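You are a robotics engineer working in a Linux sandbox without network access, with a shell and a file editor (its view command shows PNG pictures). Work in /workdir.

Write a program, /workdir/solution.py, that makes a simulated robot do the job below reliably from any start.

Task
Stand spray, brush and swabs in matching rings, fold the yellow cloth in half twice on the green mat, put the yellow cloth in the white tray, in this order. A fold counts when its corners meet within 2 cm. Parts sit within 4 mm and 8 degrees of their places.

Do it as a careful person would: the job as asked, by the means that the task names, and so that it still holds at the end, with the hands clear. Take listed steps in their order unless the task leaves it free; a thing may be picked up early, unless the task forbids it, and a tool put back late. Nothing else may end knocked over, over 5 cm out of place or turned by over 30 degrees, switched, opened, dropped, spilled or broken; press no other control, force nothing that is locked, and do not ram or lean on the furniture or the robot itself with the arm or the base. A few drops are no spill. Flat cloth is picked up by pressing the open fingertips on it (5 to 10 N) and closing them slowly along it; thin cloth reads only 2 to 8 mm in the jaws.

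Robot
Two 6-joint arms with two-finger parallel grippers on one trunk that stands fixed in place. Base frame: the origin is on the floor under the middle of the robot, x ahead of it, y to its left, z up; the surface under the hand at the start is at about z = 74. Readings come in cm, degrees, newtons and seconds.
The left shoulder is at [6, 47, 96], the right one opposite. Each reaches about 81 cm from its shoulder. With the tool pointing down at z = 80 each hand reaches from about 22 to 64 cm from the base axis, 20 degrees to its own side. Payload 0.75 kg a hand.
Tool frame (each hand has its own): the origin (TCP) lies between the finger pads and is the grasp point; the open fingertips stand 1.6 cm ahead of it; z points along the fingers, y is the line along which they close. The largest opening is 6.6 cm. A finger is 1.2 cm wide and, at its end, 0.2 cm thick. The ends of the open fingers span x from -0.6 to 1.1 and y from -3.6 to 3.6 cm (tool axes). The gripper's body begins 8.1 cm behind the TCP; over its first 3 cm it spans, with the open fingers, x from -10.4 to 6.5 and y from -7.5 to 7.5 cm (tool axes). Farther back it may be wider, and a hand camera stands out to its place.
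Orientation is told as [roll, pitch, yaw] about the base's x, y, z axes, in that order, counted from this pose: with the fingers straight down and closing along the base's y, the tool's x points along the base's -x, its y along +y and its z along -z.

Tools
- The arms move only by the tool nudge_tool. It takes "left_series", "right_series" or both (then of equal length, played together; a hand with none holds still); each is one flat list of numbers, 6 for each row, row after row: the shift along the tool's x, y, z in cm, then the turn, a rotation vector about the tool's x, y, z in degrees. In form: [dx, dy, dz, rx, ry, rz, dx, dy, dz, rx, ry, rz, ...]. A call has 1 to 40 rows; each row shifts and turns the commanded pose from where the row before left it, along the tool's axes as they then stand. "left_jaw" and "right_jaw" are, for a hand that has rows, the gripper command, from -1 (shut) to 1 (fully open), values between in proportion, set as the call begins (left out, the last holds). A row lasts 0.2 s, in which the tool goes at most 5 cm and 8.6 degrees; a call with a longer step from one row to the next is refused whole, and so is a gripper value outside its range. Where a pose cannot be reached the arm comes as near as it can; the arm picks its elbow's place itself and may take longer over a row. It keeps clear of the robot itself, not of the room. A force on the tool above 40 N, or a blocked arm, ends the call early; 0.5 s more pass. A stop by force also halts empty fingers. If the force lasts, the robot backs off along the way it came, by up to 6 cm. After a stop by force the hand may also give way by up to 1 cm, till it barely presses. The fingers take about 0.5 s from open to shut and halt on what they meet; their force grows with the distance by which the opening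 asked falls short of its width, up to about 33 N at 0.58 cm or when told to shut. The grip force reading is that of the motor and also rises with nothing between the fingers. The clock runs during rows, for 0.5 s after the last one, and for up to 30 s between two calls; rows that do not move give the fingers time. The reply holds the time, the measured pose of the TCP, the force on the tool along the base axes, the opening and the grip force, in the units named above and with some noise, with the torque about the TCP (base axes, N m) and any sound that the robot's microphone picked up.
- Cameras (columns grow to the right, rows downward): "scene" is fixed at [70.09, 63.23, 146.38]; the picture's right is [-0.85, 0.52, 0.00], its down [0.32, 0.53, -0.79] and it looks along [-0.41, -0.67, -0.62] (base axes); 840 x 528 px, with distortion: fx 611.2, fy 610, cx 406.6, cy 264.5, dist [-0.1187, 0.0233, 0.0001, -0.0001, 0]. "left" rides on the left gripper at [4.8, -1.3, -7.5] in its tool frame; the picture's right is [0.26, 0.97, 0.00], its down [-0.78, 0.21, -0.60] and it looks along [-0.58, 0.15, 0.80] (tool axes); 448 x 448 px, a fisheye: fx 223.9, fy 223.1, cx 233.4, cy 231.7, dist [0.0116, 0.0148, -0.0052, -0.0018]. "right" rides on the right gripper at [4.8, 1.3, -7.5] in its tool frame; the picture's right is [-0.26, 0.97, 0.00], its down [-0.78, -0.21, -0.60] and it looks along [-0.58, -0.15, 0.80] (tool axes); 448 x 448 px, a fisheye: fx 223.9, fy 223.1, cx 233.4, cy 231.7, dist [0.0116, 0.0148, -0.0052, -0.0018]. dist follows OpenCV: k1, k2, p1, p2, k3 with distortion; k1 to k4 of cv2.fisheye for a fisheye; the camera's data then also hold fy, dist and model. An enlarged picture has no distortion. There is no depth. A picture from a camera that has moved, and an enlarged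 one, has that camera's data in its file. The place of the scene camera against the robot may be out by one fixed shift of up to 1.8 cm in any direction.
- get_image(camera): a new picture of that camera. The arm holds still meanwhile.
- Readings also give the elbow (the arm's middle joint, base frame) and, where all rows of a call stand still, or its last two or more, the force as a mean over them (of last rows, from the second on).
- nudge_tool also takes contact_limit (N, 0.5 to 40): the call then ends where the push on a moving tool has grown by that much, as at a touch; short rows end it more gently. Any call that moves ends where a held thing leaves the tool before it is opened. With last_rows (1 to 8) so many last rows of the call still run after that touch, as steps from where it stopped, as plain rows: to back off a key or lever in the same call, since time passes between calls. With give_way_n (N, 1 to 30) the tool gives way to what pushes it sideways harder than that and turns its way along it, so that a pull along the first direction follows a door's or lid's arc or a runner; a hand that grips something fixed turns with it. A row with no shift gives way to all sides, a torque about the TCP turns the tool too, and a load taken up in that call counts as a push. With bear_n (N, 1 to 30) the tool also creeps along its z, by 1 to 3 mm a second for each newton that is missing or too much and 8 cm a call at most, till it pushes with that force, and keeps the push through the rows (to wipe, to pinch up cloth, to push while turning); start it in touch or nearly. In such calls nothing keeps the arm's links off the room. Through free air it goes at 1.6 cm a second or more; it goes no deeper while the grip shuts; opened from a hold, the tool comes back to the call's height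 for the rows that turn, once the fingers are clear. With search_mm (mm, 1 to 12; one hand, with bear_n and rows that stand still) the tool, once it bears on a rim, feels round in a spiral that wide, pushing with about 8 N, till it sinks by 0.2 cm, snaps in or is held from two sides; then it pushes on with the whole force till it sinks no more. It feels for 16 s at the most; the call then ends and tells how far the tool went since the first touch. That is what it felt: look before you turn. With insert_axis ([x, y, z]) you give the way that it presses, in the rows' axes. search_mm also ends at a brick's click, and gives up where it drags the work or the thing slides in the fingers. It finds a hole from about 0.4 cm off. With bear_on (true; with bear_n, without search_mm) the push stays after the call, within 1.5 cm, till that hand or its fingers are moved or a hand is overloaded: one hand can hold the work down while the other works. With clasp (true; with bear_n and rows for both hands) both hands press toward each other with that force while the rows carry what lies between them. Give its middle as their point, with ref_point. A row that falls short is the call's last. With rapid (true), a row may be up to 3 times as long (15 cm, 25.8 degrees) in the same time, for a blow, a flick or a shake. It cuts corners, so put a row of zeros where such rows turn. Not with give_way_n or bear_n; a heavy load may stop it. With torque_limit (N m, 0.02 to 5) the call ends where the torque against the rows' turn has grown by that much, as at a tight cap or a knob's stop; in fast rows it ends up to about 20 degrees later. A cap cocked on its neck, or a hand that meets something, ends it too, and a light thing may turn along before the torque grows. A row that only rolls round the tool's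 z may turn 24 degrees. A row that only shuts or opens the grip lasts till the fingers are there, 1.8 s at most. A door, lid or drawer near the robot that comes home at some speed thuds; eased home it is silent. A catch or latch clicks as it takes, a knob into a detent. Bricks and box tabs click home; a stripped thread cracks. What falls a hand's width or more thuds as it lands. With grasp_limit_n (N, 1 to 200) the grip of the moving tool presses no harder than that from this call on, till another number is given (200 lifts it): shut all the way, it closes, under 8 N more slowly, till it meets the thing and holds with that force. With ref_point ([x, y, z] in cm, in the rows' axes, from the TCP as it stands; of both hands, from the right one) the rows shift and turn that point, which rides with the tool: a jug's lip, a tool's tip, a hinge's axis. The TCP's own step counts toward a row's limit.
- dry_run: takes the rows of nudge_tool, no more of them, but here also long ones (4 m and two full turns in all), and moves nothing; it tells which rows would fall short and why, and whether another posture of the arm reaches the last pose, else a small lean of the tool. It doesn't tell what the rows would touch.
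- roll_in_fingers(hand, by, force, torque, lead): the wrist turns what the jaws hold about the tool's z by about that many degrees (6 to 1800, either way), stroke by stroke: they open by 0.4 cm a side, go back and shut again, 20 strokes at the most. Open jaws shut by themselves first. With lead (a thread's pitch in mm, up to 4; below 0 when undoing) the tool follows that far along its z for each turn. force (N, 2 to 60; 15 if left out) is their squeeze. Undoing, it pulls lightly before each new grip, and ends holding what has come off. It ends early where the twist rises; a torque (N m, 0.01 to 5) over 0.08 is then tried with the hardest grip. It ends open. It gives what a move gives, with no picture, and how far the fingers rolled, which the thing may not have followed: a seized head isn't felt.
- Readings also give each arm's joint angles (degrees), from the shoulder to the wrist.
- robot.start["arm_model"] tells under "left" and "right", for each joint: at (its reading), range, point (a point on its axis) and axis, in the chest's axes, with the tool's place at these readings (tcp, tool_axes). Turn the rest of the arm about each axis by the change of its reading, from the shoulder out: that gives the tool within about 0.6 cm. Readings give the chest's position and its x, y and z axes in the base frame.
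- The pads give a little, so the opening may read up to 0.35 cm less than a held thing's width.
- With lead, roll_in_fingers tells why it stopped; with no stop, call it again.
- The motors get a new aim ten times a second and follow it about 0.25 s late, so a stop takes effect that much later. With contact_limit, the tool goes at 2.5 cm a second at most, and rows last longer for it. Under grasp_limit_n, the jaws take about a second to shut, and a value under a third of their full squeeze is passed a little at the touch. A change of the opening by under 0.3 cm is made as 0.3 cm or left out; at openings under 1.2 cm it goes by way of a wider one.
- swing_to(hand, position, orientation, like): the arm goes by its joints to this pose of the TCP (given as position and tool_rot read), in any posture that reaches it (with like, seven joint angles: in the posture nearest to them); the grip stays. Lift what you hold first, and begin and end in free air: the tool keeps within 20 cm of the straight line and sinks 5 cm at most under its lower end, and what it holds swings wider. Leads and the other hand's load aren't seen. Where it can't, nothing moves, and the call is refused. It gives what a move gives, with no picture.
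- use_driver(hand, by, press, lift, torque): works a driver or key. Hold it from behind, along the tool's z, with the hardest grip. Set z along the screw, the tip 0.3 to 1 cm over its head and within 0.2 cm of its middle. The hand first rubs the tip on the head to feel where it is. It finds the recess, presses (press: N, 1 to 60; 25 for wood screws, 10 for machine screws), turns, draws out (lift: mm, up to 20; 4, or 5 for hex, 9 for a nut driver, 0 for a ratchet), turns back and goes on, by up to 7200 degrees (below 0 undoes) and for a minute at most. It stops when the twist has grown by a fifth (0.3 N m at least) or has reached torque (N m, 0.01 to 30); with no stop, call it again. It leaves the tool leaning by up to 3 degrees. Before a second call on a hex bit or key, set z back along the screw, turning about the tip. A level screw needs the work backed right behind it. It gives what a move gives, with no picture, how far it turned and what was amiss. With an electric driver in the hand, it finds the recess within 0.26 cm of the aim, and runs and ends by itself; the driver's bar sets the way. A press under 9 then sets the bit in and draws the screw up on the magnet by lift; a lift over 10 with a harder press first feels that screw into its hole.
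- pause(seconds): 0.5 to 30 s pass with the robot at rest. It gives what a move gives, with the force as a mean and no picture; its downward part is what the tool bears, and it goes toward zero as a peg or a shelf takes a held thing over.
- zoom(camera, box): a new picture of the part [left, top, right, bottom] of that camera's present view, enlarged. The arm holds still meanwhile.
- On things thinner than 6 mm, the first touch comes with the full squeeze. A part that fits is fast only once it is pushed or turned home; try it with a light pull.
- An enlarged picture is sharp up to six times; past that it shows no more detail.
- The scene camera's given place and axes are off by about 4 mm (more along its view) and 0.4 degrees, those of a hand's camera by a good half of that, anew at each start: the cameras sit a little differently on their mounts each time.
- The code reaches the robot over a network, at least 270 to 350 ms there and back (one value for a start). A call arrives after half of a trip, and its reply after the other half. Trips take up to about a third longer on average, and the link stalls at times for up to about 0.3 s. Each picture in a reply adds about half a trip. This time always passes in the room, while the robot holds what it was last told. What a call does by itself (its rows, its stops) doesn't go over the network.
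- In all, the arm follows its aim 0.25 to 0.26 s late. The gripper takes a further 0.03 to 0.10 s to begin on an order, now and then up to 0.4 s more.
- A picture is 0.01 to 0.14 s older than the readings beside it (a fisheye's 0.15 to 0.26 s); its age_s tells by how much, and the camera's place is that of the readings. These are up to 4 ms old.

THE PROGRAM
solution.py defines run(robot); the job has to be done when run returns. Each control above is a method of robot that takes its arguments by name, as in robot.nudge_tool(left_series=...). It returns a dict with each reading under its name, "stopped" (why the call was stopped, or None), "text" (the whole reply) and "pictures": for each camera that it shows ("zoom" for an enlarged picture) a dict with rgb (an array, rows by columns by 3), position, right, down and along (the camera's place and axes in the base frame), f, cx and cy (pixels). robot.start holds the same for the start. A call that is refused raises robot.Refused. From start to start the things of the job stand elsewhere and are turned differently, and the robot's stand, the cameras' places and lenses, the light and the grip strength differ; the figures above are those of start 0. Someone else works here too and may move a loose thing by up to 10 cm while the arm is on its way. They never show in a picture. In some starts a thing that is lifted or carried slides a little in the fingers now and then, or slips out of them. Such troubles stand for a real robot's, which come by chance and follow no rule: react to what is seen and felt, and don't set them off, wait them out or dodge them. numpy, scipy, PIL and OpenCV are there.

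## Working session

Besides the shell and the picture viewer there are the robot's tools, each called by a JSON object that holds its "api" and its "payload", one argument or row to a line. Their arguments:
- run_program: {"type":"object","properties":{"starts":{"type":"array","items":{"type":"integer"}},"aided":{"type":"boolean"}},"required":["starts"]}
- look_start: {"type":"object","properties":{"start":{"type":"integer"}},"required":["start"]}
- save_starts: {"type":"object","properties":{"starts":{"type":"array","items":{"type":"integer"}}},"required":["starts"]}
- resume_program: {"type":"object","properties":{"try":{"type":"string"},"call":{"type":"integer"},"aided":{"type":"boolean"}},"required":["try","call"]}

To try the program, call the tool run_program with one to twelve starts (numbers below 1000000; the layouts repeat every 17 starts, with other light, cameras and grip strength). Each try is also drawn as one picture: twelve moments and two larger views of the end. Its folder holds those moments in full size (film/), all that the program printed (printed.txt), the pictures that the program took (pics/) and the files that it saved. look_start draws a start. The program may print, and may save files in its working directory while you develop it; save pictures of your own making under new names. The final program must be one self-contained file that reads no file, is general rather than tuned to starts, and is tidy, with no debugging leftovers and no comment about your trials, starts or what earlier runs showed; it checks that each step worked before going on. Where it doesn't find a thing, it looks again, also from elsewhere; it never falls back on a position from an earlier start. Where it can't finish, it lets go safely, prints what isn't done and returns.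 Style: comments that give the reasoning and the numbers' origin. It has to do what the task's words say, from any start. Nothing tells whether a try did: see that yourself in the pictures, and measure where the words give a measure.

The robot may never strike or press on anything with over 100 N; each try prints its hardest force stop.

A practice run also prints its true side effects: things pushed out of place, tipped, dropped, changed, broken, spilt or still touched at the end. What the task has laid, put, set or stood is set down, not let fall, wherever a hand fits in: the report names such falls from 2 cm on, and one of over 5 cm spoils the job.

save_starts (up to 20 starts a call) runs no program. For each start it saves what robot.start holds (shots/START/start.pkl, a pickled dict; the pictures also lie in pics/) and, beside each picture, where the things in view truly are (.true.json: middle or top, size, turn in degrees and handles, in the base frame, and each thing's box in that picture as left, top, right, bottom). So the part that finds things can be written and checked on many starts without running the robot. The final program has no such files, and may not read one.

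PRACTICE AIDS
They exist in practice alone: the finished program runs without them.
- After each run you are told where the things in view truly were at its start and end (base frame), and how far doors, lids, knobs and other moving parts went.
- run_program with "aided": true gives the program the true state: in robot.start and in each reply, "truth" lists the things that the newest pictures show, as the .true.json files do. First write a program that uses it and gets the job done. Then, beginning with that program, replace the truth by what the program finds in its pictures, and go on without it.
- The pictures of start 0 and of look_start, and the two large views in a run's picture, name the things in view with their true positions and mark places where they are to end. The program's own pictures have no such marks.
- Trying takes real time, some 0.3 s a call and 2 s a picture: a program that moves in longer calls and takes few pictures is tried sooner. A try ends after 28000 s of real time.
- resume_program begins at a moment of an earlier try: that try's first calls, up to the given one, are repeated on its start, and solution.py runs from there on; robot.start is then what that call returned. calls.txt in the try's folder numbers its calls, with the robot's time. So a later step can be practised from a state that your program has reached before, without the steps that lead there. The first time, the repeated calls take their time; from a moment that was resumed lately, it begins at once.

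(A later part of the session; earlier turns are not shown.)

```bash
cd /workdir/src; cat g_cloth.py c_mat.py
```

```text
# ---------------------------------------------------------------- seeing the cloth

LAYER = 0.2   # the cloth's thickness


def cloth_border(view, z):
    """The cloth's outline in a view, laid on a level: points and outward normals."""
    pixels, normals, within, beyond = border(view, is_yellow, np.array([1.0, 0.0, -1.0]))
    points, normals = on_level(view, pixels, normals, z)
    # A dark grey neighbour is a finger or an arm in front of the cloth, not its edge.
    keep = view.shows(points + 0.3 * normals) & (is_green(beyond) | (beyond.max(1) > 0.45 * within.max(1)))
    return points[keep], normals[keep]


def cloth_outline(views, middle, z):
    """The outline of what is yellow in some view and green in none; None if that is no more than a scrap."""
    step, half = 0.2, 36
    grid = table_grid(middle, half, step) + UP * (z - TABLE)
    yellow, green = np.zeros((2, len(grid)), bool)
    for view in views:
        colours, shown = view.colours(grid), view.shows(grid)
        yellow |= is_yellow(colours) & shown
        green |= is_green(colours) & shown
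    side = round(len(grid) ** 0.5)
    area = cv2.morphologyEx((yellow & ~green).reshape(side, side).astype(np.uint8), cv2.MORPH_OPEN, np.ones((3, 3)))
    LOG.image(np.dstack([area * 255, yellow.reshape(side, side) * np.uint8(255), green.reshape(side, side) * np.uint8(100)]).transpose(1, 0, 2)[::-1, ::-1].copy(), 'map')  # dbg
    contour = max(cv2.findContours(area, cv2.RETR_EXTERNAL, cv2.CHAIN_APPROX_NONE)[0], key=cv2.contourArea, default=None)
    if contour is None or cv2.contourArea(contour) * step ** 2 < 80:
        return None
    return grid.reshape(side, side, 3)[contour[:, 0, 1], contour[:, 0, 0]]


class Sheet:
    """The cloth as it lies, open or folded: a four-sided figure.

    Its corners are counted from the near left one: near left, near right, far right, far left.
    """

    def __init__(self, outline):
        self.outline = outline
        yaw = (cv2.minAreaRect(outline[:, :2].astype(np.float32))[2] + 45) % 90 - 45
        self.away, self.left = heading(yaw), heading(yaw + 90)
        self.normals = [(a * self.away, b * self.left) for a, b in ((-1, 1), (-1, -1), (1, -1), (1, 1))]
        self.corners = np.array([outline[np.argmax(outline @ (a + b))] for a, b in self.normals])
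        self.middle = self.corners.mean(0)
        self.size = np.ptp(outline @ self.away), np.ptp(outline @ self.left)


def corner_in(view, guess, normals, reach):
    """Where two edges with about these normals meet near a guess; None if they don't show there."""
    points, outward = cloth_border(view, guess[2])
    corner = guess
    for band in (reach, reach, 0.7, 0.5, 0.5):
        shift = np.zeros(3)
        for normal, other in (normals, normals[::-1]):
            along, out = (corner - points) @ other, (points - corner) @ normal
            # The edges wave over a hand's length, so only their last 5 cm count.
            use = (outward @ normal > 0.8) & (np.abs(out) < band + 0.2 * along) & (along > 0.4) & (along < 5)
            if use.sum() < 5 or np.ptp(along[use]) < 1.2:
                return None
            shift += normal * np.polyfit(along[use], out[use], 1)[1]
        corner = corner + shift
    return corner


# ---------------------------------------------------------------- handling the cloth

def smooth_step(x):
    x = np.clip(x, 0, 1)
    return x * x * (3 - 2 * x)


def mirrored(vector, normal):
    return vector - 2 * (vector @ normal) * normal


def level(vector):
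    return at_height(vector, 0)


class Touch:
    """A hand's stance on the cloth: one fingertip on `spot`, the other toward `out` from it.

    A positive roll lowers the outer fingertip.
    """

    def __init__(self, hand, spot, out, roll=0.0, lean=0):
        self.hand, self.spot, self.out = hand, spot, out
        radial = bearing(spot - hand.shoulder)
        self.yaw = min((bearing(out) + 90, bearing(out) - 90), key=lambda yaw: abs(wrap(yaw - radial)))
        # Both tips must touch, so the tool may lean only in the plane of its pads: as little as reach allows.
        for self.lean in range(lean, 47, 2):
            self.axes = turn(np.cross(UP, out) * roll) @ tool_axes(self.yaw, self.lean)
            self.tip = np.array([min(0.06 * self.lean, 0.6), 0, TIP])   # leaning, a tip stands on its corner
            self.reachable = all(hand.reaches(self.over(height, 4)) for height in (-1, 5))
            if self.reachable:
                break

    def pose(self, point, axes):
        return point - axes @ self.tip, axes

    def over(self, height, opening=0.0):
        return self.pose(self.spot + self.out * opening / 2 + UP * height, self.axes)

    @property
    def point(self):
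        """The middle between the fingertips."""
        return self.hand.pose[0] + self.hand.pose[1] @ self.tip

    def bearing_down(self, force):
        """The options of a call that presses straight down, however the tool leans."""
        return {"bear_n": force, "insert_axis": (-UP @ self.hand.pose[1]).round(3).tolist()}


class Folder:
    def __init__(self, bench):
        self.bench, self.rig = bench, bench.rig

    def see(self, layers):
        """The cloth from both hands, shut and well above it, and from the scene camera."""
        bench, rig = self.bench, self.rig
        bench.travel({hand: (bench.mat.middle + [-11, 15 * hand.side, 20], tool_axes(0)) for hand in rig.hands},
                     jaws={hand: 0 for hand in rig.hands}, step=4.0)
        views = [bench.locate(hand) for hand in rig.hands] + [rig.look()]
        outline = cloth_outline(views, bench.mat.middle, MAT_TOP + layers * LAYER)
        if outline is None:
            raise Trouble("the yellow cloth was not found")
        sheet = Sheet(outline)
        P('sheet', sheet.corners[:, :2].round(1).tolist(), np.round(sheet.size, 1), TRUE('yellow cloth'))  # dbg
        return sheet

    def hover(self, touches, height, opening=0.0):
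        """Bring hands over their spots, and let their cameras tell where they truly are."""
        self.bench.travel({touch.hand: touch.over(height, opening) for touch in touches},
                          jaws={touch.hand: opening for touch in touches})
        return [self.bench.locate(touch.hand) for touch in touches]

    def press(self, touch, force, opening=0.0):
        """Set the fingertips down. Where they stop tells the hand's height better than its camera did."""
        hand = touch.hand
        self.rig.move({hand: [touch.over(1.5, opening), touch.over(-0.2, opening)]}, step=0.6, pressing=True)
        P('  near', hand.name, touch.point - touch.spot - touch.out * opening / 2)  # dbg
        self.rig.stay([hand], 7, **touch.bearing_down(force))
        P('  touch', hand.name, touch.point - touch.spot - touch.out * opening / 2, LOG.calls[-1][hand.name]['F'])  # dbg
        hand.correct(UP * (touch.spot[2] - 0.1 - touch.point[2]), np.eye(3))   # the cloth gives by 1 mm
        touch.spot = at_height(touch.point - touch.out * opening / 2, touch.spot[2])

    def work_jaws(self, touch, openings, force):
        """Open or shut by small steps while the hand follows, so that the inner finger stays put."""
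        for opening in openings:
            self.rig.push({touch.hand: level(touch.spot + touch.out * opening / 2 - touch.point)}, 2,
                          jaws={touch.hand: opening}, grasp_limit_n=SQUEEZE, **touch.bearing_down(force))
            P('  jaws', touch.hand.name, touch.hand.opening, touch.point - touch.spot - touch.out * touch.hand.opening / 2, LOG.calls[-1][touch.hand.name]['F'])  # dbg

    def lift(self, touch, height):
        """Pressing has crept the command down by an unknown length, so it is taken back until the tips rise."""
        hand = touch.hand
        for _ in range(5):
            hand.goal = hand.read
            self.rig.move({hand: [raised(hand.pose, max(height, 1.0))]}, step=1.0)
            if touch.point[2] > touch.spot[2] + height / 3:
                break

    def drag(self, touch, shift, force=3):
        self.press(touch, force)
        goal = touch.spot + shift
        for _ in range(4):
            left = level(goal - touch.point)
            if length(left) < 0.2:
                break
            self.rig.push({touch.hand: left}, int(length(left) / 0.8) + 1, **touch.bearing_down(force))
            P('  dragged', touch.hand.name, touch.point - goal, LOG.calls[-1][touch.hand.name]['F'])  # dbg
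        self.lift(touch, 3)


# ---------------------------------------------------------------- the mat as a landmark

def border(view, matches, weights):
    """The border of one colour's area to a fraction of a pixel: pixels, outward normals, colours within and beyond.

    The weights on red, green and blue make a measure that is high on that colour and low on its neighbours.
    """
    area = matches(cv2.GaussianBlur(view.rgb, (0, 0), 1.0)).astype(np.uint8)
    area = cv2.morphologyEx(area, cv2.MORPH_OPEN, np.ones((3, 3), np.uint8))
    contours = [c[:, 0] for c in cv2.findContours(area, cv2.RETR_LIST, cv2.CHAIN_APPROX_NONE)[0] if len(c) > 30]
    pixels = np.concatenate(contours + [np.zeros((1, 2))])[::2]
    soft = cv2.GaussianBlur(area.astype(np.float32), (0, 0), 2)
    normals = -unit(view.sample(np.dstack([cv2.Sobel(soft, -1, 1, 0), cv2.Sobel(soft, -1, 0, 1)]), pixels))
    steps = np.linspace(-2.5, 3.5, 13)
    profile = view.sample(view.smooth, pixels[:, None] + steps[:, None] * normals[:, None])
    # The edge lies where the measure has fallen half way: the area under its normalised profile.
    chroma = profile @ weights
    high, low = chroma[:, :2].mean(1), chroma[:, -2:].mean(1)
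    share = np.clip((chroma - low[:, None]) / np.maximum(high - low, 1)[:, None], 0, 1)
    offset = steps[0] + (share[:, 1:] + share[:, :-1]).sum(1) * (steps[1] - steps[0]) / 2
    keep = (high - low > 0.55 * high) & ((pixels > 5) & (pixels < view.size - 6)).all(1)
    return ((pixels + offset[:, None] * normals)[keep], normals[keep],
            profile[keep, :2].mean(1), profile[keep, -2:].mean(1))


def mat_border(view):
    """Where the green meets the grey table. A darker neighbour is a finger or an arm in front of the mat."""
    pixels, normals, within, beyond = border(view, is_green, np.array([-1.0, 1.0, 0.0]))
    keep = (beyond.max(1) > 0.7 * within.max(1)) & (hsv(beyond)[1] < 0.25)
    return pixels[keep], normals[keep]


def on_level(view, pixels, normals, z):
    """Border pixels and their normals, laid on a level."""
    points = view.on_level(pixels, z)
    return points, unit(np.cross(UP, view.on_level(pixels + normals[:, ::-1] * [-1, 1], z) - points))


class Mat:
    def __init__(self, middle, yaw):
        self.middle, self.yaw = at_height(middle, MAT_TOP), yaw

    def outline(self):
        steps = np.arange(-MAT_SIZE / 2, MAT_SIZE / 2, 0.1)[:, None]
        normals = [heading(self.yaw + 90 * k) for k in range(4)]
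        points = [self.middle + n * MAT_SIZE / 2 + steps * np.cross(UP, n) for n in normals]
        return np.concatenate(points), np.repeat(normals, len(steps), 0)

    def holds(self, points, margin=0.0):
        local = (points - self.middle) @ turn(UP * self.yaw)
        return np.abs(local[..., :2]).max(-1) < MAT_SIZE / 2 + margin


def find_mat(view):
    """The square of the mat's size on which most of the green border lies, or None."""
    points, normals = on_level(view, *mat_border(view), MAT_TOP)
    near = length(points[:, :2]) < 110   # no farther than the arms could work
    points, normals = points[near], normals[near]
    best, most = None, 60
    for yaw in np.arange(-45, 45, 0.5):
        middle, support = np.zeros(3), []
        for axis in (heading(yaw), heading(yaw + 90)):
            facing = normals @ axis
            votes = (points @ axis - np.sign(facing) * MAT_SIZE / 2)[np.abs(facing) > 0.95]
            if len(votes) < 15:
                break
            # Opposite edges may disagree by 1 cm, as the camera's given height is off by up to 2 cm.
            apart = np.abs(votes[:, None] - votes)
            agree = votes[apart[np.argmax((apart < 1.5).sum(1))] < 1.5]
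            middle += axis * agree.mean()
            support.append(np.exp(-(apart / 0.3) ** 2).sum() ** 0.5)
        if len(support) == 2 and sum(support) > most:
            best, most = Mat(middle, yaw), sum(support)
    return best


def register(view, mat, about, spread):
    """The shift and turn (about a point) that lay the mat's border in a view on its known outline.

    spread: how far the camera may be off, in cm and degrees. Also returns the number of points that fit.
    """
    pixels, normals = mat_border(view)
    rays, outward = view.rays(pixels), view.rays(pixels + normals)
    rays, outward = rays[rays[:, 2] < -0.15], outward[rays[:, 2] < -0.15]
    if len(rays) < 30:
        return np.zeros(3), np.eye(3), 0
    points, lines = mat.outline()
    tree, prior, error = cKDTree(points), np.diag(np.repeat(spread, 3) ** -2.0), np.zeros(6)
    # Each round trusts only points within so many pixels of their line: wide first, then narrow.
    for scale in (25, 15, 10, 6, 4, 2.5, 1.5, 1, 1, 1):
        rotation = turn(error[3:])
        arm = rotation @ (view.eye - about)
        eye, ray, beside = about + arm + error[:3], rays @ rotation.T, outward @ rotation.T
        slant = np.maximum(-ray[:, 2], 0.03)
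        apart, nearest = tree.query(eye + ray * ((eye[2] - MAT_TOP) / slant)[:, None])
        sight, normal = points[nearest] - eye, lines[nearest]
        # The miss is the ray's angle to the plane through the eye and the outline's tangent.
        plane = unit(np.cross(np.cross(UP, normal), sight))
        plane *= np.sign((plane * normal).sum(1))[:, None]
        distance = length(sight)[:, None]
        miss = (plane * ray).sum(1) * view.f[0]
        slopes = view.f[0] * np.c_[plane / distance, np.radians(np.cross(ray, plane) + np.cross(arm, plane) / distance)]
        same_side = (unit(beside - ray) * plane).sum(1) > 0.7
        close = apart < 3 * scale * distance[:, 0] / view.f[0] / slant + 0.1
        weights = same_side * close / (1 + (miss / scale) ** 2) ** 2
        weighted = slopes.T * weights / (2 * scale) ** 2
        error -= np.linalg.solve(weighted @ slopes + prior, weighted @ miss + prior @ error)
    return error[:3], turn(error[3:]), int((weights > 0.25).sum())
```

```bash
cd /workdir/src; cat e_bench.py f_items.py z_items.py
```

```text
# ---------------------------------------------------------------- what is known of the bench

TRAVEL = TABLE + 16.5   # at this height of the TCP the whole hand clears the standing spray
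GOOD_FIT = 0.55         # a right fit has 0.7 and more of its outline on edges, a wrong one under 0.5


class Bench:
    """Where the mat, the tray and the loose items were last seen, and the ways to look for them."""

    def __init__(self, robot):
        self.rig = Rig(robot)
        self.left, self.right = self.rig.hands
        self.mat = self.tray = None
        self.places = {}     # (foot, axis) of each item that isn't in its ring
        self.filled = []     # the items that are

    def locate(self, hand, spread=(0.4, 1.5)):
        """Correct a hand's pose by what its camera sees of the mat; returns the corrected view."""
        view = self.rig.look(hand)
        about = hand.pose[0]
        shift, rotation, count = register(view, self.mat, about, spread)
        P('locate', hand.name, shift, turn_vector(rotation), count)  # dbg
        if count < 60:
            return view
        hand.correct(shift, rotation)
        return view.moved(shift, rotation, about)

    def survey(self):
        """Find the mat, and calibrate all three cameras on it."""
        scene = self.rig.look()
        self.mat = find_mat(scene)
        if self.mat is None:
            # The arms may hide it: with the hands apart, any of the cameras will do.
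            self.rig.move({hand: [(np.array([32, 22 * hand.side, TABLE + 30]), tool_axes(0))] for hand in self.rig.hands})
            scene = self.rig.look()
            self.mat = find_mat(scene) or find_mat(self.rig.look(self.left)) or find_mat(self.rig.look(self.right))
        if self.mat is None:
            raise Trouble("the green mat was not found")
        self.rig.move({hand: [(self.mat.middle + [-10, 13 * hand.side, 18], tool_axes(0))] for hand in self.rig.hands},
                      step=4.5, hold=1)
        for hand in self.rig.hands:
            self.locate(hand, (2.0, 5.0))
        # The arms know the base frame better than the scene camera does, so the mat is placed by them.
        common = at_height((self.left.shift + self.right.shift) / 2, 0)
        self.mat = Mat(self.mat.middle - common, self.mat.yaw)
        for hand in self.rig.hands:
            hand.correct(-common, np.eye(3))
        self.rig.scene_error = register(scene, self.mat, scene.eye, (2.0, 0.5))[:2]
        P('mat', self.mat.middle, self.mat.yaw, self.left.shift, self.right.shift)  # dbg

    def parked(self, hand):
        """A pose beside the mat's near corner, out of the other hand's way."""
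        return self.mat.middle + [-15, 28 * hand.side, 22], tool_axes(0)

    def travel(self, poses, **options):
        """Take hands to poses by way of the travelling height."""
        def lifted(pose):
            return at_height(pose[0], max(pose[0][2], TRAVEL)), pose[1]

        return self.rig.move({hand: [lifted(hand.pose), lifted(pose), pose] for hand, pose in poses.items()},
                             hold=1, **options)

    def overview(self, spot):
        """Views of a spot from the right hand, above and in front of it, and from the scene camera."""
        hand = self.right
        yaw = bearing(spot - hand.shoulder)
        self.travel({hand: (at_height(spot, TABLE + 19) - heading(yaw) * 9, tool_axes(yaw, 25))},
                    jaws={hand: FULL_OPENING}, step=4.0)
        return [self.locate(hand), self.rig.look()]

    def overviews(self, spot):
        """One overview after another: first of a spot, then of the places round it."""
        for offset in ((0, 0), (4, 13), (4, -13), (-14, 8), (-14, -14), (0, 0)):
            yield self.overview(spot + np.r_[offset, 0])

    def work_area(self):
        """The table as far as the right hand reaches."""
        grid = table_grid(self.right.shoulder, 80, 0.4)
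        return grid[(length(grid - at_height(self.right.shoulder, TABLE)) < 80) & (grid[:, 0] > 20)]

    def see_tray(self, views):
        """Follow the tray in the first view, or else look for it anew in all. Tells whether it was seen."""
        for anew in (False, True):
            guess = find_tray(views, self.work_area(), self.filled) if anew else self.tray
            if guess is not None:
                tray, fit = guess.fitted(views[:1])
                P('tray', anew, tray.foot, round(tray.yaw, 1), round(fit, 2), TRUE('white tray'))  # dbg
                if fit > GOOD_FIT:
                    self.tray = tray
                    return True
        return False

    def beyond_tray(self):
        """The spot from which the rings and the things behind them show in one picture."""
        self.tray = self.tray or find_tray([self.rig.look()], self.work_area(), self.filled)
        if self.tray is None:
            return self.mat.middle + [8, -MAT_SIZE * 0.8, 0]   # the right arm's own part of the table
        return self.tray.foot + heading(self.tray.yaw) * 8

    def see_items(self, views):
        """Note which items stand in their rings and where the others are; those not seen are forgotten."""
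        grid = self.work_area()
        grid = grid[~self.tray.holds(grid, 0.5) & (length(grid - self.tray.foot) < 40)]
        self.places = {}
        for item in ITEMS:
            if item in self.filled:
                continue
            foot, mark = find_standing(views, item, grid)
            if mark > 0.3:
                foot, _, fit = fit_item(views[:1], item, foot, UP, (1, 1, 0.3), 0.1, 0.8)
                P('found', item.name, foot, round(mark, 2), round(fit, 2), TRUE(NAMES[item.name]))  # dbg
                if fit > GOOD_FIT:
                    self.places[item] = foot, UP

    def obstacles(self, but=None):
        return np.concatenate([self.tray.surface()] + [item.surface(*place) for item, place in self.places.items()
                                                       if item is not but])


# ---------------------------------------------------------------- standing an item in its ring

PAD = np.array([0.0, 0.0, 0.6])   # the middle of the pads' flat ends, in the tool frame
SQUEEZE = 25                      # newtons: firm, and under the full 33 that could dent a thin tube


class Stander:
    """Takes one item with the right hand and stands it in its ring."""

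    def __init__(self, bench, item):
        self.bench, self.rig, self.hand, self.item = bench, bench.rig, bench.right, item
        self.held = None   # foot and axis in the tool frame

    def run(self):
        for _ in range(5):
            self.find()
            if self.pick() and self.carry() and self.insert() and self.is_home():
                self.bench.filled.append(self.item)
                return
        raise Trouble(f"the {self.item.name} could not be stood in its ring")

    def find(self):
        for views in self.bench.overviews(self.bench.beyond_tray()):
            if self.bench.see_tray(views):
                self.bench.see_items(views)
                if self.item in self.bench.places:
                    return
        raise Trouble(f"the {self.item.name} or the tray was not found")

    def grip_pose(self, foot, axes):
        return foot + UP * self.item.grip - axes @ PAD, axes

    def plan_grip(self, foot):
        """The axes and opening that leave most room round the upright item.

        The tool leans 25 degrees or more in the plane of its pads: that gives reach, keeps the pads along
        the item, lifts the housing over its top and shows its foot to the camera.
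        """
        hand, others, radial = self.hand, self.bench.obstacles(self.item), bearing(foot - self.hand.shoulder)
        best = -np.inf, None, None
        for yaw in radial + np.arange(-70, 71, 7):
            for lean in range(25, 55, 3):
                pose = self.grip_pose(foot, tool_axes(yaw, lean))
                if not (hand.reaches(pose) and hand.reaches(raised(pose, 8))):
                    continue
                for play in (1.1, 0.8, 0.5):
                    opening = 2 * (self.item.radius + play)
                    room = min(clearance(p, opening, others) for p in (pose, backed(pose, 2), backed(pose, 5)))
                    mark = min(room, 1.2) + 0.6 * play - 0.004 * abs(yaw - radial) - 0.015 * lean
                    if mark > best[0]:
                        best = mark, pose[1], opening
                        P_ = np.round([room, yaw, lean, play], 1)  # dbg
        if best[1] is None:
            raise Trouble(f"the {self.item.name} is out of reach")
        P('plan', self.item.name, P_)  # dbg
        return best[1:]

    def pick(self):
        """Close in on the item with a fresh look before each step, since it may have been moved."""
        hand, rig, item = self.hand, self.rig, self.item
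        foot = self.bench.places[item][0]
        axes, opening = self.plan_grip(foot)
        self.bench.travel({hand: backed(self.grip_pose(foot, axes), 9)}, jaws={hand: opening})
        for back, reach in ((3.0, 1.2), (0.0, 0.6), (0.0, 0.6)):
            foot, _, fit = fit_item([rig.look(hand)], item, foot, UP, (0.8, 0.8, 0.4), 0.5, reach)
            P('see', item.name, foot, round(fit, 2), TRUE(NAMES[item.name]))  # dbg
            if fit < GOOD_FIT:
                return self.withdraw(opening)
            pose = backed(self.grip_pose(foot, axes), back)
            if length(pose[0] - hand.pose[0]) > 1:
                rig.move({hand: [pose]}, step=1.5, hold=1)
            elif length(pose[0] - hand.pose[0]) > 0.4:
                # A short step gets lost in the joints' friction; coming down anew lands within 1 mm.
                rig.move({hand: [backed(pose, 2), pose]}, step=1.0, hold=1)
        self.held = self.in_hand(foot, UP)
        rig.stay([hand], 4, jaws={hand: 0}, grasp_limit_n=SQUEEZE)
        SHOW('gripped', hand)  # dbg
        return self.holding() or self.withdraw(opening)

    def holding(self):
        """The pads give, so the opening reads up to 0.35 cm under the item's width."""
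        return -0.5 < self.hand.opening - 2 * self.item.radius < 0.3

    def withdraw(self, opening):
        """Open and back out along the fingers, the way they came. Returns False, for a step that failed."""
        self.rig.stay([self.hand], 4, jaws={self.hand: opening})
        pose = self.hand.pose
        self.rig.move({self.hand: [raised(backed(pose, 2), 1), raised(backed(pose, 8), 2)]}, step=1.2)
        return False

    def in_hand(self, foot, axis):
        point, axes = self.hand.pose
        return (foot - point) @ axes, axis @ axes

    def in_world(self, pose=None):
        point, axes = pose or self.hand.pose
        return point + axes @ self.held[0], axes @ self.held[1]

    def see_held(self):
        """Measure how the item sits in the fingers now; it may have slid or turned in them."""
        item, (foot, axis) = self.item, self.in_world()
        view = self.rig.look(self.hand)
        grip, hinge = foot + axis * item.grip, self.hand.pose[1][:, 1]
        fits = []
        # It can only slide along itself and turn in the plane of the pads.
        for slid, turned in [(0, 0)] + [(s, t) for s in (0, 1, -1, 2) for t in (0, -10, 10, -20, 20)][1:]:
            axis = turn(hinge * turned) @ self.in_world()[1]
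            fits.append(fit_item([view], item, grip - axis * (item.grip + slid), axis, (0.4, 0.4, 0.4), 5.0, 0.8))
            if fits[-1][2] > 0.85:
                break
        foot, axis, _ = max(fits, key=lambda fitted: fitted[2])
        close = self.rig.enlarge(self.hand, view, [foot, foot + axis * item.grip], item.radius + 0.4)
        foot, axis, fit = fit_item([close], item, foot, axis, (0.4, 0.4, 0.4), 5.0, 0.4)
        new = self.in_hand(foot, axis); P('held', item.name, len(fits), round(fit, 2), 'change', new[0] - self.held[0], np.degrees(new[1] - self.held[1]), TRUE(NAMES[item.name]))  # dbg
        if fit > GOOD_FIT:
            self.held = self.in_hand(foot, axis)

    def upright_pose(self, foot, yaw):
        """The pose, at about that yaw, in which the held item stands upright with its foot at a place."""
        axes = tool_axes(yaw, np.degrees(np.arctan2(-self.held[1][0], -self.held[1][2])))
        axes = turn_between(axes @ self.held[1], UP) @ axes
        return foot - axes @ self.held[0], axes

    def plan_release(self, foot):
        """The yaw that leaves most room to stand the held item at a place, open the fingers and leave."""
        hand, item = self.hand, self.item
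        others, radial = self.bench.obstacles(item), bearing(foot - hand.shoulder)
        others = others[length((others - foot)[:, :2]) > item.rim + 0.1]

        def mark(yaw):
            pose = self.upright_pose(foot, yaw)
            if not (hand.reaches(pose) and hand.reaches(raised(pose, 9))):
                return -np.inf
            room = min(clearance(p, 2 * item.radius + 1.4, others) for p in (pose, raised(pose, 3), backed(pose, 3)))
            return min(room, 1.5) - 0.01 * abs(yaw - radial)

        return max(radial + np.arange(-70, 71, 5), key=mark)

    def carry(self):
        """Bring the item over its ring, no higher than the things on the way ask for."""
        hand, item, ring = self.hand, self.item, self.bench.tray.ring(self.item)
        self.yaw, others = self.plan_release(ring), self.bench.obstacles(item)
        near = cKDTree(others)
        for height in (6.5, 9.0, 10.5, 13.5):   # over the rings, the swabs, the brush and the spray
            start = raised(hand.pose, TABLE + height - self.in_world()[0][2])
            end = self.upright_pose(at_height(ring, TABLE + height), self.yaw)
            way = [blend(start, end, share) for share in np.linspace(0, 1, 15)]
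            if all(clearance(pose, hand.opening, others) > 1.5
                   and near.query(item.surface(*self.in_world(pose)))[0].min() > 1.5 for pose in way):
                break
        P('carry', height, round(self.yaw))  # dbg
        self.rig.move({hand: [start, end]}, step=1.8, hold=1)
        return self.holding()

    def see_ring(self, ring):
        """The ring's foot, from a guess that may be 2 cm off; None if it isn't there."""
        def fitted(view, guess, spread, reach):
            view.block(self.item.surface(*self.in_world()), margin=0.01 * view.f[0])
            x, fit = fit_edges([view], lambda x, view: self.item.ring_outline(guess + x, view.eye), spread, reach)
            P('  ring', guess + x, round(fit, 2))  # dbg
            return guess + x, fit

        view = self.rig.look(self.hand)
        offsets = [np.zeros(3)] + [heading(angle) * r for r in (1, 2) for angle in np.arange(0, 360, 60 / r)]
        for offset in offsets:
            foot, fit = fitted(view, ring + offset, (0.6, 0.6, 0.3), 0.7)
            if fit > 0.65:
                close = self.rig.enlarge(self.hand, view, [foot, foot + UP * RING_HEIGHT], self.item.rim + 0.6)
                foot, fit = fitted(close, foot, (0.3, 0.3, 0.1), 0.4)
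                if fit > 0.65:
                    return foot
        return None

    def lower(self, foot, heights, step, **options):
        """Take the upright item's foot through some heights over a place; returns how far it stays above."""
        self.rig.move({self.hand: [self.upright_pose(foot + UP * h, self.yaw) for h in heights]},
                      step=step, hold=1, **options)
        return self.in_world()[0][2] - foot[2] - heights[-1]

    def insert(self):
        """Lower the item into its ring and let go.

        The ring leaves 0.75 mm of play, and the bevel of the item's foot finds it from 2 mm off. The hand's
        camera sees both, so its own error drops out. A foot that lands on the rim stays behind its aim; it
        is lifted, measured again and tried beside.
        """
        bench, item = self.bench, self.item
        ring = bench.tray.ring(item)
        for offset in [np.zeros(3)] * 2 + [heading(angle) * 0.17 for angle in (0, 180, 90, 270, 45, 225)]:
            if not self.holding():
                return False
            self.see_held()
            ring = self.see_ring(ring)
            if ring is None:
                # The tray has been moved: look from higher up, and go there.
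                self.lower(self.in_world()[0], [TABLE + 13.5 - self.in_world()[0][2]], 1.8)
                if bench.see_tray([self.rig.look(self.hand), self.rig.look()]):
                    self.carry()
                ring = bench.tray.ring(item)
                continue
            self.lower(ring + offset, [max(self.in_world()[0][2] - ring[2], RING_HEIGHT + 2), RING_HEIGHT + 1.2], 0.8)
            seen = self.see_ring(ring)
            if seen is None:
                continue
            ring = seen
            behind = self.lower(ring + offset, [RING_HEIGHT + 0.7, RING_HEIGHT - 0.7], 0.25, pressing=True)
            P('ENTER', item.name, offset[:2], self.in_world()[0] - ring, LOG.calls[-1]['right']['F'])  # dbg
            if behind < 0.45 and self.lower(ring, [1.2], 0.4, pressing=True) < 0.6:
                # If it sits high in the fingers, these stop over the rim and it slides down the last millimetres.
                tips = self.hand.pose[0] + finger_corners(self.hand.opening, 1) @ self.hand.pose[1].T
                lowest = max(RING_HEIGHT + 0.15 + self.in_world()[0][2] - tips[:, 2].min(), -0.2)
                behind = self.lower(ring, [lowest], 0.4, pressing=True)
                P('HOME', self.in_world()[0] - ring, LOG.calls[-1]['right']['F'])  # dbg
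                if behind + lowest < 1.2:
                    self.ring = ring
                    self.rig.ease([self.hand])
                    self.withdraw(2 * item.radius + 1.4)
                    return True
            self.lower(ring, [RING_HEIGHT + 2.4], 0.6)
        raise Trouble(f"the {item.name} would not go into its ring")

    def is_home(self):
        """Whether the top of the item's body shows over its ring, seen from 30 degrees above the table."""
        hand, item = self.hand, self.item
        yaw = bearing(self.ring - hand.shoulder)
        self.bench.travel({hand: (at_height(self.ring, TABLE + 12) - heading(yaw) * 14, tool_axes(yaw, 30))},
                          jaws={hand: FULL_OPENING})
        top = self.ring + UP * (item.body - 0.5) + np.outer([-0.4, 0, 0.4], heading(yaw + 90))
        home = coloured([self.rig.look(hand)], item.colour, top)
        P('RESULT', self.item.name, home, TRUE(NAMES[self.item.name]), TRUE('white tray'))  # dbg
        return home.any()


def run(robot):
    robot = LOG.wrap(robot); LOG.drawing = False
    try:
        bench = Bench(robot)
        bench.survey()
        bench.rig.move({bench.left: [bench.parked(bench.left)]}, step=4.5)
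        for item in ITEMS:
            Stander(bench, item).run()
    except Exception as e:
        import traceback; P('TROUBLE', traceback.format_exc()[-900:])
    finally:
        LOG.save()
```

```bash
cd /workdir/src; cat d_solids.py; sed -n 95,153p old/x_fold_018.py
```

```text
# ---------------------------------------------------------------- round things and their rings

class Item:
    """A round thing that goes into the ring of its colour. All sizes are measured on the things."""

    def __init__(self, name, colour, radius, body, crown, height, grip, slot):
        self.name, self.colour = name, colour
        self.radius, self.body = radius, body       # the coloured cylinder
        self.crown, self.height = crown, height     # radius and top of the cap, bristles or swab heads
        self.grip = grip                            # where the fingers take it, from its foot
        self.slot = slot                            # its ring's place, left of the middle ring
        self.bore, self.rim = radius + 0.075, radius + 0.405

    def outline(self, foot, axis, eye):
        """The edges of the coloured cylinder: (colour, points, outward normals)."""
        edge = limb(foot, axis, self.radius, eye)
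        bevel = 0.15
        foot_seen = (eye - foot) @ axis < 0
        span = (edge, 360 - edge) if foot_seen else (-edge, edge)
        points, normals = arc(foot + axis * bevel, axis, self.radius - bevel, eye, *span, 18)
        return [(self.colour, *flanks(foot, axis, self.radius, 0.3, self.body - 0.3, eye, 16)),
                (self.colour, points + bevel * normals, normals)]

    def outline_over_ring(self, foot, eye):
        return [(self.colour, *flanks(foot, UP, self.radius, RING_HEIGHT + 0.6, self.body - 0.2, eye, 12))]

    def ring_outline(self, foot, eye, filled=False):
        """The ring against the tray, and its lit top face against its shaded walls."""
        edge, top = limb(foot, UP, self.rim, eye), foot + UP * RING_HEIGHT
        near = [(self.colour, *flanks(foot, UP, self.rim, 0.3, RING_HEIGHT - 0.3, eye, 7)),
                (self.colour, *arc(foot, UP, self.rim, eye, -edge, edge, 16)),
                ("white", *arc(top, UP, self.rim, eye, -edge, edge, 16))]
        if filled:
            return near + self.outline_over_ring(foot, eye)
        bore, outward = arc(top, UP, self.bore, eye, 0, 350, 36)
        return near + [(self.colour, *arc(top, UP, self.rim, eye, edge, 360 - edge, 16)), ("white", bore, -outward)]

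    def surface(self, foot, axis):
        return np.r_[tube(foot, axis, self.radius, 0, self.body), tube(foot, axis, self.crown, self.body, self.height)]


# The grip leaves the fingertips over the ring when the thing is home, and lies over its centre of mass.
ITEMS = (Item("spray", "blue", 1.6, 7.8, 1.0, 11.2, 6.0, 6.6),
         Item("brush", "red", 1.1, 5.3, 0.95, 8.5, 4.9, 0.0),
         Item("swabs", "black", 1.4, 6.7, 1.25, 8.0, 5.2, -6.2))
RING_HEIGHT = 3.0
TRAY_FLOOR = TABLE + 0.4
TRAY_SIZE = np.array([26.0, 20.6])
RINGS_FROM_MIDDLE = 10.1        # along the tray, from its middle to the row of rings
WELL_FROM_MIDDLE = -2.7         # and to the middle of the 19.8 cm square well for the cloth


def limb(foot, axis, radius, eye):
    """The angle, from the side that faces the eye, at which a cylinder turns out of sight."""
    return np.degrees(np.arccos(min(radius / length(np.cross(eye - foot, axis)), 0.99)))


def spokes(axis, first, angles):
    angles = np.radians(angles)[:, None]
    return np.cos(angles) * first + np.sin(angles) * np.cross(axis, first)


def arc(middle, axis, radius, eye, start, end, count):
    """Points of a circle, with the outward normals of the planes in which the eye sees it there."""
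    radial = spokes(axis, across(axis, eye - middle), np.linspace(start, end, count))
    points = middle + radius * radial
    normals = unit(np.cross(np.cross(axis, radial), points - eye))
    return points, normals * np.sign((normals * radial).sum(1))[:, None]


def flanks(foot, axis, radius, low, high, eye, count):
    edge = limb(foot, axis, radius, eye)
    normals = np.repeat(spokes(axis, across(axis, eye - foot), [-edge, edge]), count, 0)
    return foot + radius * normals + np.tile(np.linspace(low, high, count), 2)[:, None] * axis, normals


def tube(foot, axis, radius, low, high):
    radial = spokes(axis, across(axis, np.array([0.48, 0.6, 0.64])), np.arange(0, 360, 30))
    levels = np.linspace(low, high, int((high - low) / 0.7) + 2)
    return (foot + radius * radial + levels[:, None, None] * axis).reshape(-1, 3)


# Weights on red, green and blue that make the step from a grey ground to each colour about 1, once it is
# divided by the brightness. "white" is for a lit face beside a shaded one.
TINTS = {"blue": np.array([-3.0, 0, 3.0]), "red": np.array([2.2, -2.2, 0]), "black": -np.ones(3), "white": np.ones(3)}


def brightness(colours):
    return colours.sum(-1) + 40   # the 40 keeps the grain of dark pixels down


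def tint(colours, colour):
    return -np.log(brightness(colours)) if colour == "black" else colours @ TINTS[colour] / brightness(colours)


def contrast(views, outline):
    """How well an outline that may be 3 mm off parts its colour from the ground: 0 to about 1."""
    total, count = 0.0, 10.0   # an outline that is hardly seen gets no high mark
    for view in views:
        for colour, points, normals in outline(view.eye):
            if colour != "white":
                inside, outside = view.colours(points - 0.35 * normals), view.colours(points + 0.35 * normals)
                step = tint(inside, colour) - tint(outside, colour)
                seen = view.shows(points + 0.35 * normals)
                total += np.clip(step / 0.5, -0.5, 1)[seen].sum()
                count += seen.sum()
    return total / count


def coloured(views, colour, points):
    """Which points show a colour in some view."""
    found = np.zeros(points.shape[:-1], bool)
    for view in views:
        colours = view.colours(points)
        if colour == "black":   # no hue to go by: it is what is much darker than most of the picture
            match = brightness(colours) < 0.58 * np.median(brightness(view.smooth[view.blocked == 0]))
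        else:
            match = tint(colours, colour) > 0.5
        found |= match & view.shows(points)
    return found


def table_grid(middle, half, step):
    steps = np.arange(-half, half + 1e-6, step)
    return at_height(middle, TABLE) + np.stack(np.meshgrid(steps, steps, [0.0]), -1).reshape(-1, 3)


def nearest_edges(view, colour, points, normals, reach):
    """How far along its normal each point's edge lies, whether there is one, and the picture's grain in cm."""
    pixel = length(points - view.eye).mean() / view.f[0]
    half, span = max(1.2 * pixel, reach / 8), max(reach, 2.5 * pixel)
    offsets = np.linspace(-span, span, 25)
    inside, outside = (view.colours(points[:, None] + (offsets + side * half)[:, None] * normals[:, None])
                       for side in (-1, 1))
    # From afar only a step toward the right colour counts. Close by, any sharp step does: gloss washes
    # the colour out at a cylinder's sides, and a thing in its ring has the same colour on both.
    steps = (inside - outside) @ TINTS[colour] if reach > 0.2 else 2.5 * length(inside - outside)
    steps /= brightness(inside.mean(1))[:, None]
    peak = np.argmax(steps * (1 - 0.35 * (offsets / span) ** 2), 1)
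    height = steps[np.arange(len(points)), peak]
    mass = np.clip(steps - 0.6 * height[:, None], 0, None) + 1e-9
    mass *= np.abs(offsets - offsets[peak][:, None]) < 1.5 * half
    return mass @ offsets / mass.sum(1), (height > 0.1) & (peak > 0) & (peak < 24), pixel


def fit_edges(views, outline, spread, reach=1.0):
    """Least squares fit of outline(x, view) to the edges in some views, from x = 0 give or take `spread`.

    Returns x and the share of the visible outline that then lies on an edge.
    """
    x, prior = np.zeros(len(spread)), np.diag(np.array(spread, float) ** -2)
    for limit in np.r_[np.geomspace(reach, 0.15, 5), 0.1, 0.1]:
        slopes, misses, weights, fits = [], [], [], []
        for view in views:
            varied = [outline(x + 1e-3 * step, view) for step in np.eye(len(x))]
            for part, (colour, points, normals) in enumerate(outline(x, view)):
                miss, found, pixel = nearest_edges(view, colour, points, normals, limit)
                seen = view.shows(points)
                noise = np.hypot(0.8 * pixel, 0.015)
                scale = max(limit / 4, noise)
                slopes.append(np.stack([((other[part][1] - points) * normals).sum(1) / 1e-3 for other in varied], 1))
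                misses.append(miss)
                weights.append((found & seen) / (1 + (miss / scale) ** 2) ** 2 / noise ** 2)
                fits.append((found & (np.abs(miss) < 1.5 * scale))[seen])
                LOG.edges(view, points, seen, found & (np.abs(miss) < 1.5 * scale), limit == reach and part == 0 and view is views[0])  # dbg
        slopes, misses, weights, fits = map(np.concatenate, (slopes, misses, weights, fits))
        x = x + np.linalg.solve(slopes.T * weights @ slopes + prior, slopes.T @ (weights * misses) - prior @ x)
    LOG.draw(slopes.T * weights @ slopes + prior)  # dbg
    return x, fits.sum() / max(len(fits), 20)


def fit_item(views, item, foot, axis, spread, lean, reach=1.0):
    """An item's foot and axis near a guess, and how well they fit. It leans about the place of the grip."""
    first = across(axis, np.array([0.48, 0.6, 0.64]))
    sideways = np.array([first, np.cross(axis, first)])

    def place(x):
        leant = unit(axis + np.radians(x[3:]) @ sideways)
        return foot + x[:3] + item.grip * (axis - leant), leant

    x, fit = fit_edges(views, lambda x, view: item.outline(*place(x), view.eye), [*spread, lean, lean], reach)
    return *place(x), fit


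class Tray:
    """The tray, placed by the foot of its middle ring and the bearing from its well to its rings."""

    def __init__(self, foot, yaw, filled):
        self.foot, self.yaw, self.filled = foot, yaw, filled   # filled: the items that stand in it
        self.middle = foot - heading(yaw) * RINGS_FROM_MIDDLE
        self.well = self.middle + heading(yaw) * WELL_FROM_MIDDLE

    def ring(self, item):
        return self.foot + heading(self.yaw + 90) * item.slot

    def holds(self, points, margin=0.0):
        local = (points - self.middle) @ turn(UP * self.yaw)
        return (np.abs(local[..., :2]) < TRAY_SIZE / 2 + margin).all(-1)

    def surface(self):
        return np.concatenate([tube(self.ring(item), UP, item.rim, 2, RING_HEIGHT) for item in ITEMS]
                              + [item.surface(self.ring(item), UP) for item in self.filled])

    def outline(self, eye):
        return [part for item in ITEMS for part in item.ring_outline(self.ring(item), eye, item in self.filled)]

    def fitted(self, views, reach=0.8):
        def varied(x):
            return Tray(self.foot + x[:3], self.yaw + x[3], self.filled)

        x, fit = fit_edges(views, lambda x, view: varied(x).outline(view.eye), [1.0, 1.0, 0.3, 4.0], reach)
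        return varied(x), fit


def find_tray(views, grid, filled):
    """The tray from its blue and its red ring, which nothing else matches as a pair; or None."""
    def best_rings(item):
        feet = grid + UP * (TRAY_FLOOR - TABLE)
        wall = tube(np.zeros(3), UP, (item.bore + item.rim) / 2, RING_HEIGHT, RING_HEIGHT)[:12]
        feet = feet[coloured(views, item.colour, feet + UP * 2.2)]
        feet = feet[coloured(views, item.colour, feet[:, None] + wall).mean(1) > 0.4]
        marks = [contrast(views, lambda eye: item.ring_outline(foot, eye, item in filled)) for foot in feet]
        return feet[np.argsort(marks)[::-1][:25]]

    blue, red = ITEMS[:2]
    reds, blues = best_rings(red), best_rings(blue)
    trays = [Tray(r, bearing(b - r) - 90, filled) for r in reds for b in blues
             if abs(length(b - r) - blue.slot) < 0.4]
    marks = [contrast(views, tray.outline) for tray in trays]
    P('tray marks', len(reds), len(blues), len(trays), np.max(marks, initial=0))  # dbg
    return trays[np.argmax(marks)] if trays and max(marks) > 0.3 else None


def find_standing(views, item, grid):
    """The best place on the grid for an upright item, and its mark."""
    feet = grid[coloured(views, item.colour, grid + UP * 1.5)]
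    feet = feet[coloured(views, item.colour, feet[:, None] + np.outer([0.3, 3.0, item.body - 0.6], UP)).sum(1) >= 2]
    marks = [contrast(views, lambda eye: item.outline(foot, UP, eye)) for foot in feet]
    return (feet[np.argmax(marks)], max(marks)) if marks else (None, 0.0)


# ---------------------------------------------------------------- room for the gripper

# Lower and upper corners in the tool frame: the fingers' rail, the wrist, and the housing and the
# camera that stand out on either side (the camera is taken on both sides of the middle).
GRIPPER_BOXES = np.array([[[-3.2, -7.7, -12.0], [3.2, 7.7, -8.1]], [[-4.0, -4.0, -24.0], [4.0, 4.0, -12.0]],
                          [[-10.8, -2.6, -14.0], [-3.0, 2.6, -8.1]], [[3.0, -2.8, -10.0], [6.5, 2.8, -6.5]]])


def clearance(pose, opening, points):
    """The least distance from the gripper to some points."""
    local = (points - pose[0]) @ pose[1]
    x, y, z = np.abs(local[:, 0]), np.abs(local[:, 1]) - opening / 2, local[:, 2]
    width = np.clip((TIP - z) / 5.1, 0, 1)   # the wedge of finger_corners
    beyond = np.c_[x - 0.6 - 2.1 * width, np.maximum(-y, y - 0.3 - 2.4 * width), np.maximum(z - TIP, -8.1 - z)]
    boxes = np.maximum(GRIPPER_BOXES[:, :1] - local, local - GRIPPER_BOXES[:, 1:])
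    outside = np.concatenate([beyond[None], boxes])
    return (length(np.maximum(outside, 0)) + np.minimum(outside.max(-1), 0)).min()


def backed(pose, distance):
    return pose[0] - distance * pose[1][:, 2], pose[1]


def raised(pose, height):
    return pose[0] + UP * height, pose[1]


        P('TEST', hand.name, k, 'd', d, 'roll', roll, 'step', step, 'lean', t.lean, 'in %.1f side %.1f' % (-inset @ out, inset @ np.cross(UP, out)), 'gap', g, hand.opening, 'z', round(TRUE('yellow cloth')[k][2] - t.point[2], 1), rel)
        LOG.image(np.hstack([cv2.resize(m, (224, 224), interpolation=cv2.INTER_AREA) for m in [ims[0]] + ims[-4:]]), 'test')
        rig.move({hand: [t.over(0.5)]}, step=1.0); rig.stay([hand], 2, jaws={hand: 3}); F.lift(t, 4)

def run(robot):
    robot = LOG.wrap(robot)
    try:
        V = dict(phi=48, d=2.4, d2=(2.8, 3.4)[VAR % 2], H=11.5, iroll=(-2.5, -1)[VAR // 6 % 2], tr=('spine', 'open', 'corner')[VAR // 2 % 3]); P(V)
        bench = Bench(robot); bench.survey(); rig = bench.rig; mat = bench.mat
        F = Folder(bench); sheet = F.see(1); hands = rig.hands; L, R = hands
        away, left = heading(mat.yaw), heading(mat.yaw + 90)
        middle = mat.middle - away * 2.8 + left * np.clip(3.5 - mat.middle[1], -2.5, 3.8) + UP * LAYER
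        ts, goals = [], []
        for hand, k in zip(hands, (0, 1)):
            spot = sheet.corners[k] + 3 * (sheet.away - hand.side * sheet.left)
            ts.append(Touch(hand, spot, left * hand.side)); goals.append(middle + (sheet.size[0] + sheet.size[1] - 13) / 4 * (-away + hand.side * left))
        F.hover(ts, 4)
        rig.move({t.hand: [t.over(1.5), t.over(-0.2)] for t in ts}, step=0.6, pressing=True); rig.stay(hands, 7, bear_n=4)
        for _ in range(3):
            lefts = {t.hand: level(g - t.point) for t, g in zip(ts, goals)}; far = max(map(length, lefts.values()))
            if far > 0.4: rig.push(lefts, int(far / 0.8) + 1, bear_n=4)
        for h in hands: h.goal = h.read
        rig.move({h: [raised(h.pose, 4)] for h in hands}, step=1.0)
        if VAR >= 6: return pinch_test(F)
        sheet = F.see(1); P('off', sheet.middle - middle, bearing(sheet.away))
        ts = [pinch(F, h, sheet.corners[k], sheet.normals[k], heading(bearing(sheet.away) + h.side * V['phi']), V['d'], 1) for h, k in ((R, 2), (L, 3))][::-1]
        bottoms, ends, outward = lay(F, ts, sheet.corners[:2], sheet.normals[:2], sheet.away, 2, [np.zeros(3)] * 2, V, '1')
        for h, e, o in zip(hands, ends, outward): iron(F, h, at_height(e - o * 1.5, MAT_TOP + 2 * LAYER), o, V['d'] + 2.8, V)
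        c = CLOTH(rig, 'FOLD1', hands, dict(zip(hands, bottoms)))
        sheet = F.see(2); a = bearing(sheet.away)
        tR = pinch(F, R, sheet.corners[0], sheet.normals[0], heading(a + 145), V['d2'], 2, lean=30) if not bench.travel({L: (mat.middle + [0, 24, 18], tool_axes(-45))}) else None
        tL = pinch(F, L, sheet.corners[3], sheet.normals[3], heading(a + 50), V['d2'], 2)
        bottoms, ends, outward = lay(F, [tL, tR], [sheet.corners[2], sheet.corners[1]], [sheet.normals[2], sheet.normals[1]], sheet.left, 4, [np.zeros(3), heading(20) * 20], V, '2')
        bench.travel({L: bench.parked(L)}, step=4.0)
        for e, o in zip(ends, outward): iron(F, R, at_height(e - o * 1.5, MAT_TOP + 4 * LAYER), o, V['d2'] + 2.8, V)
        sheet = F.see(4)
        CLOTH(rig, 'FOLD2', [R], {R: sheet.middle}, 11)
        bench.travel({L: bench.parked(L)}, step=4.0)
        for views in bench.overviews(bench.beyond_tray()):
            if bench.see_tray(views): break
        tray = bench.tray; a = bearing(sheet.away); cs = sheet.corners
        rim, out, normals = dict(spine=((cs[0] + cs[3]) / 2, sheet.left, None), open=((cs[1] + cs[2]) / 2, -sheet.left, None), corner=(cs[1], heading(a - 135), sheet.normals[1]))[V['tr']]
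        span = 2 * length(level(rim - sheet.middle)); d = 3.2
        t = pinch(F, R, rim, normals, out, d, 4); hang = span - d
        yaw = wrap(tray.yaw - a); out = turn(UP * yaw) @ out
        end = at_height(tray.well + out * (span / 2 - d), TRAY_FLOOR + 0.9); start = end - out * (hang + 1.0)
        axes = turn(UP * yaw) @ t.axes; high = TABLE + hang + 6
        rig.move({R: [t.pose(at_height(t.point, high), t.axes), t.pose(at_height(start, high), axes)]}, step=1.5, hold=1)
        v = rig.look(); LOG.image(rig.enlarge(None, v, [start + UP * 8], 14).rgb, 'hang'); P('hang', R.opening, TRUE('yellow cloth'))
        th = np.radians(np.linspace(90, 0, 13)); pts = [start + out * (hang + 1) * np.cos(x) ** 1.33 + UP * hang * np.sin(x) ** 1.33 for x in th]
        rig.move({R: [t.pose(p, axes) for p in pts]}, step=1.2, hold=1)
        CLOTH(rig, '  laid')
        rig.move({R: [(R.pose[0] + out * 0.5 + UP * 0.3, R.pose[1])]}, step=0.5, hold=1, jaws={R: 2.6})
        rig.move({R: [raised(R.pose, 5), (at_height(tray.well, TABLE + 20), tool_axes(0))]}, step=1.5, jaws={R: 2.6})
        CLOTH(rig, 'TRAY', [R], {R: tray.well}, 12)
    except Exception as e:
        import traceback; P('TROUBLE', traceback.format_exc()[-700:])
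    finally:
        LOG.save()
```

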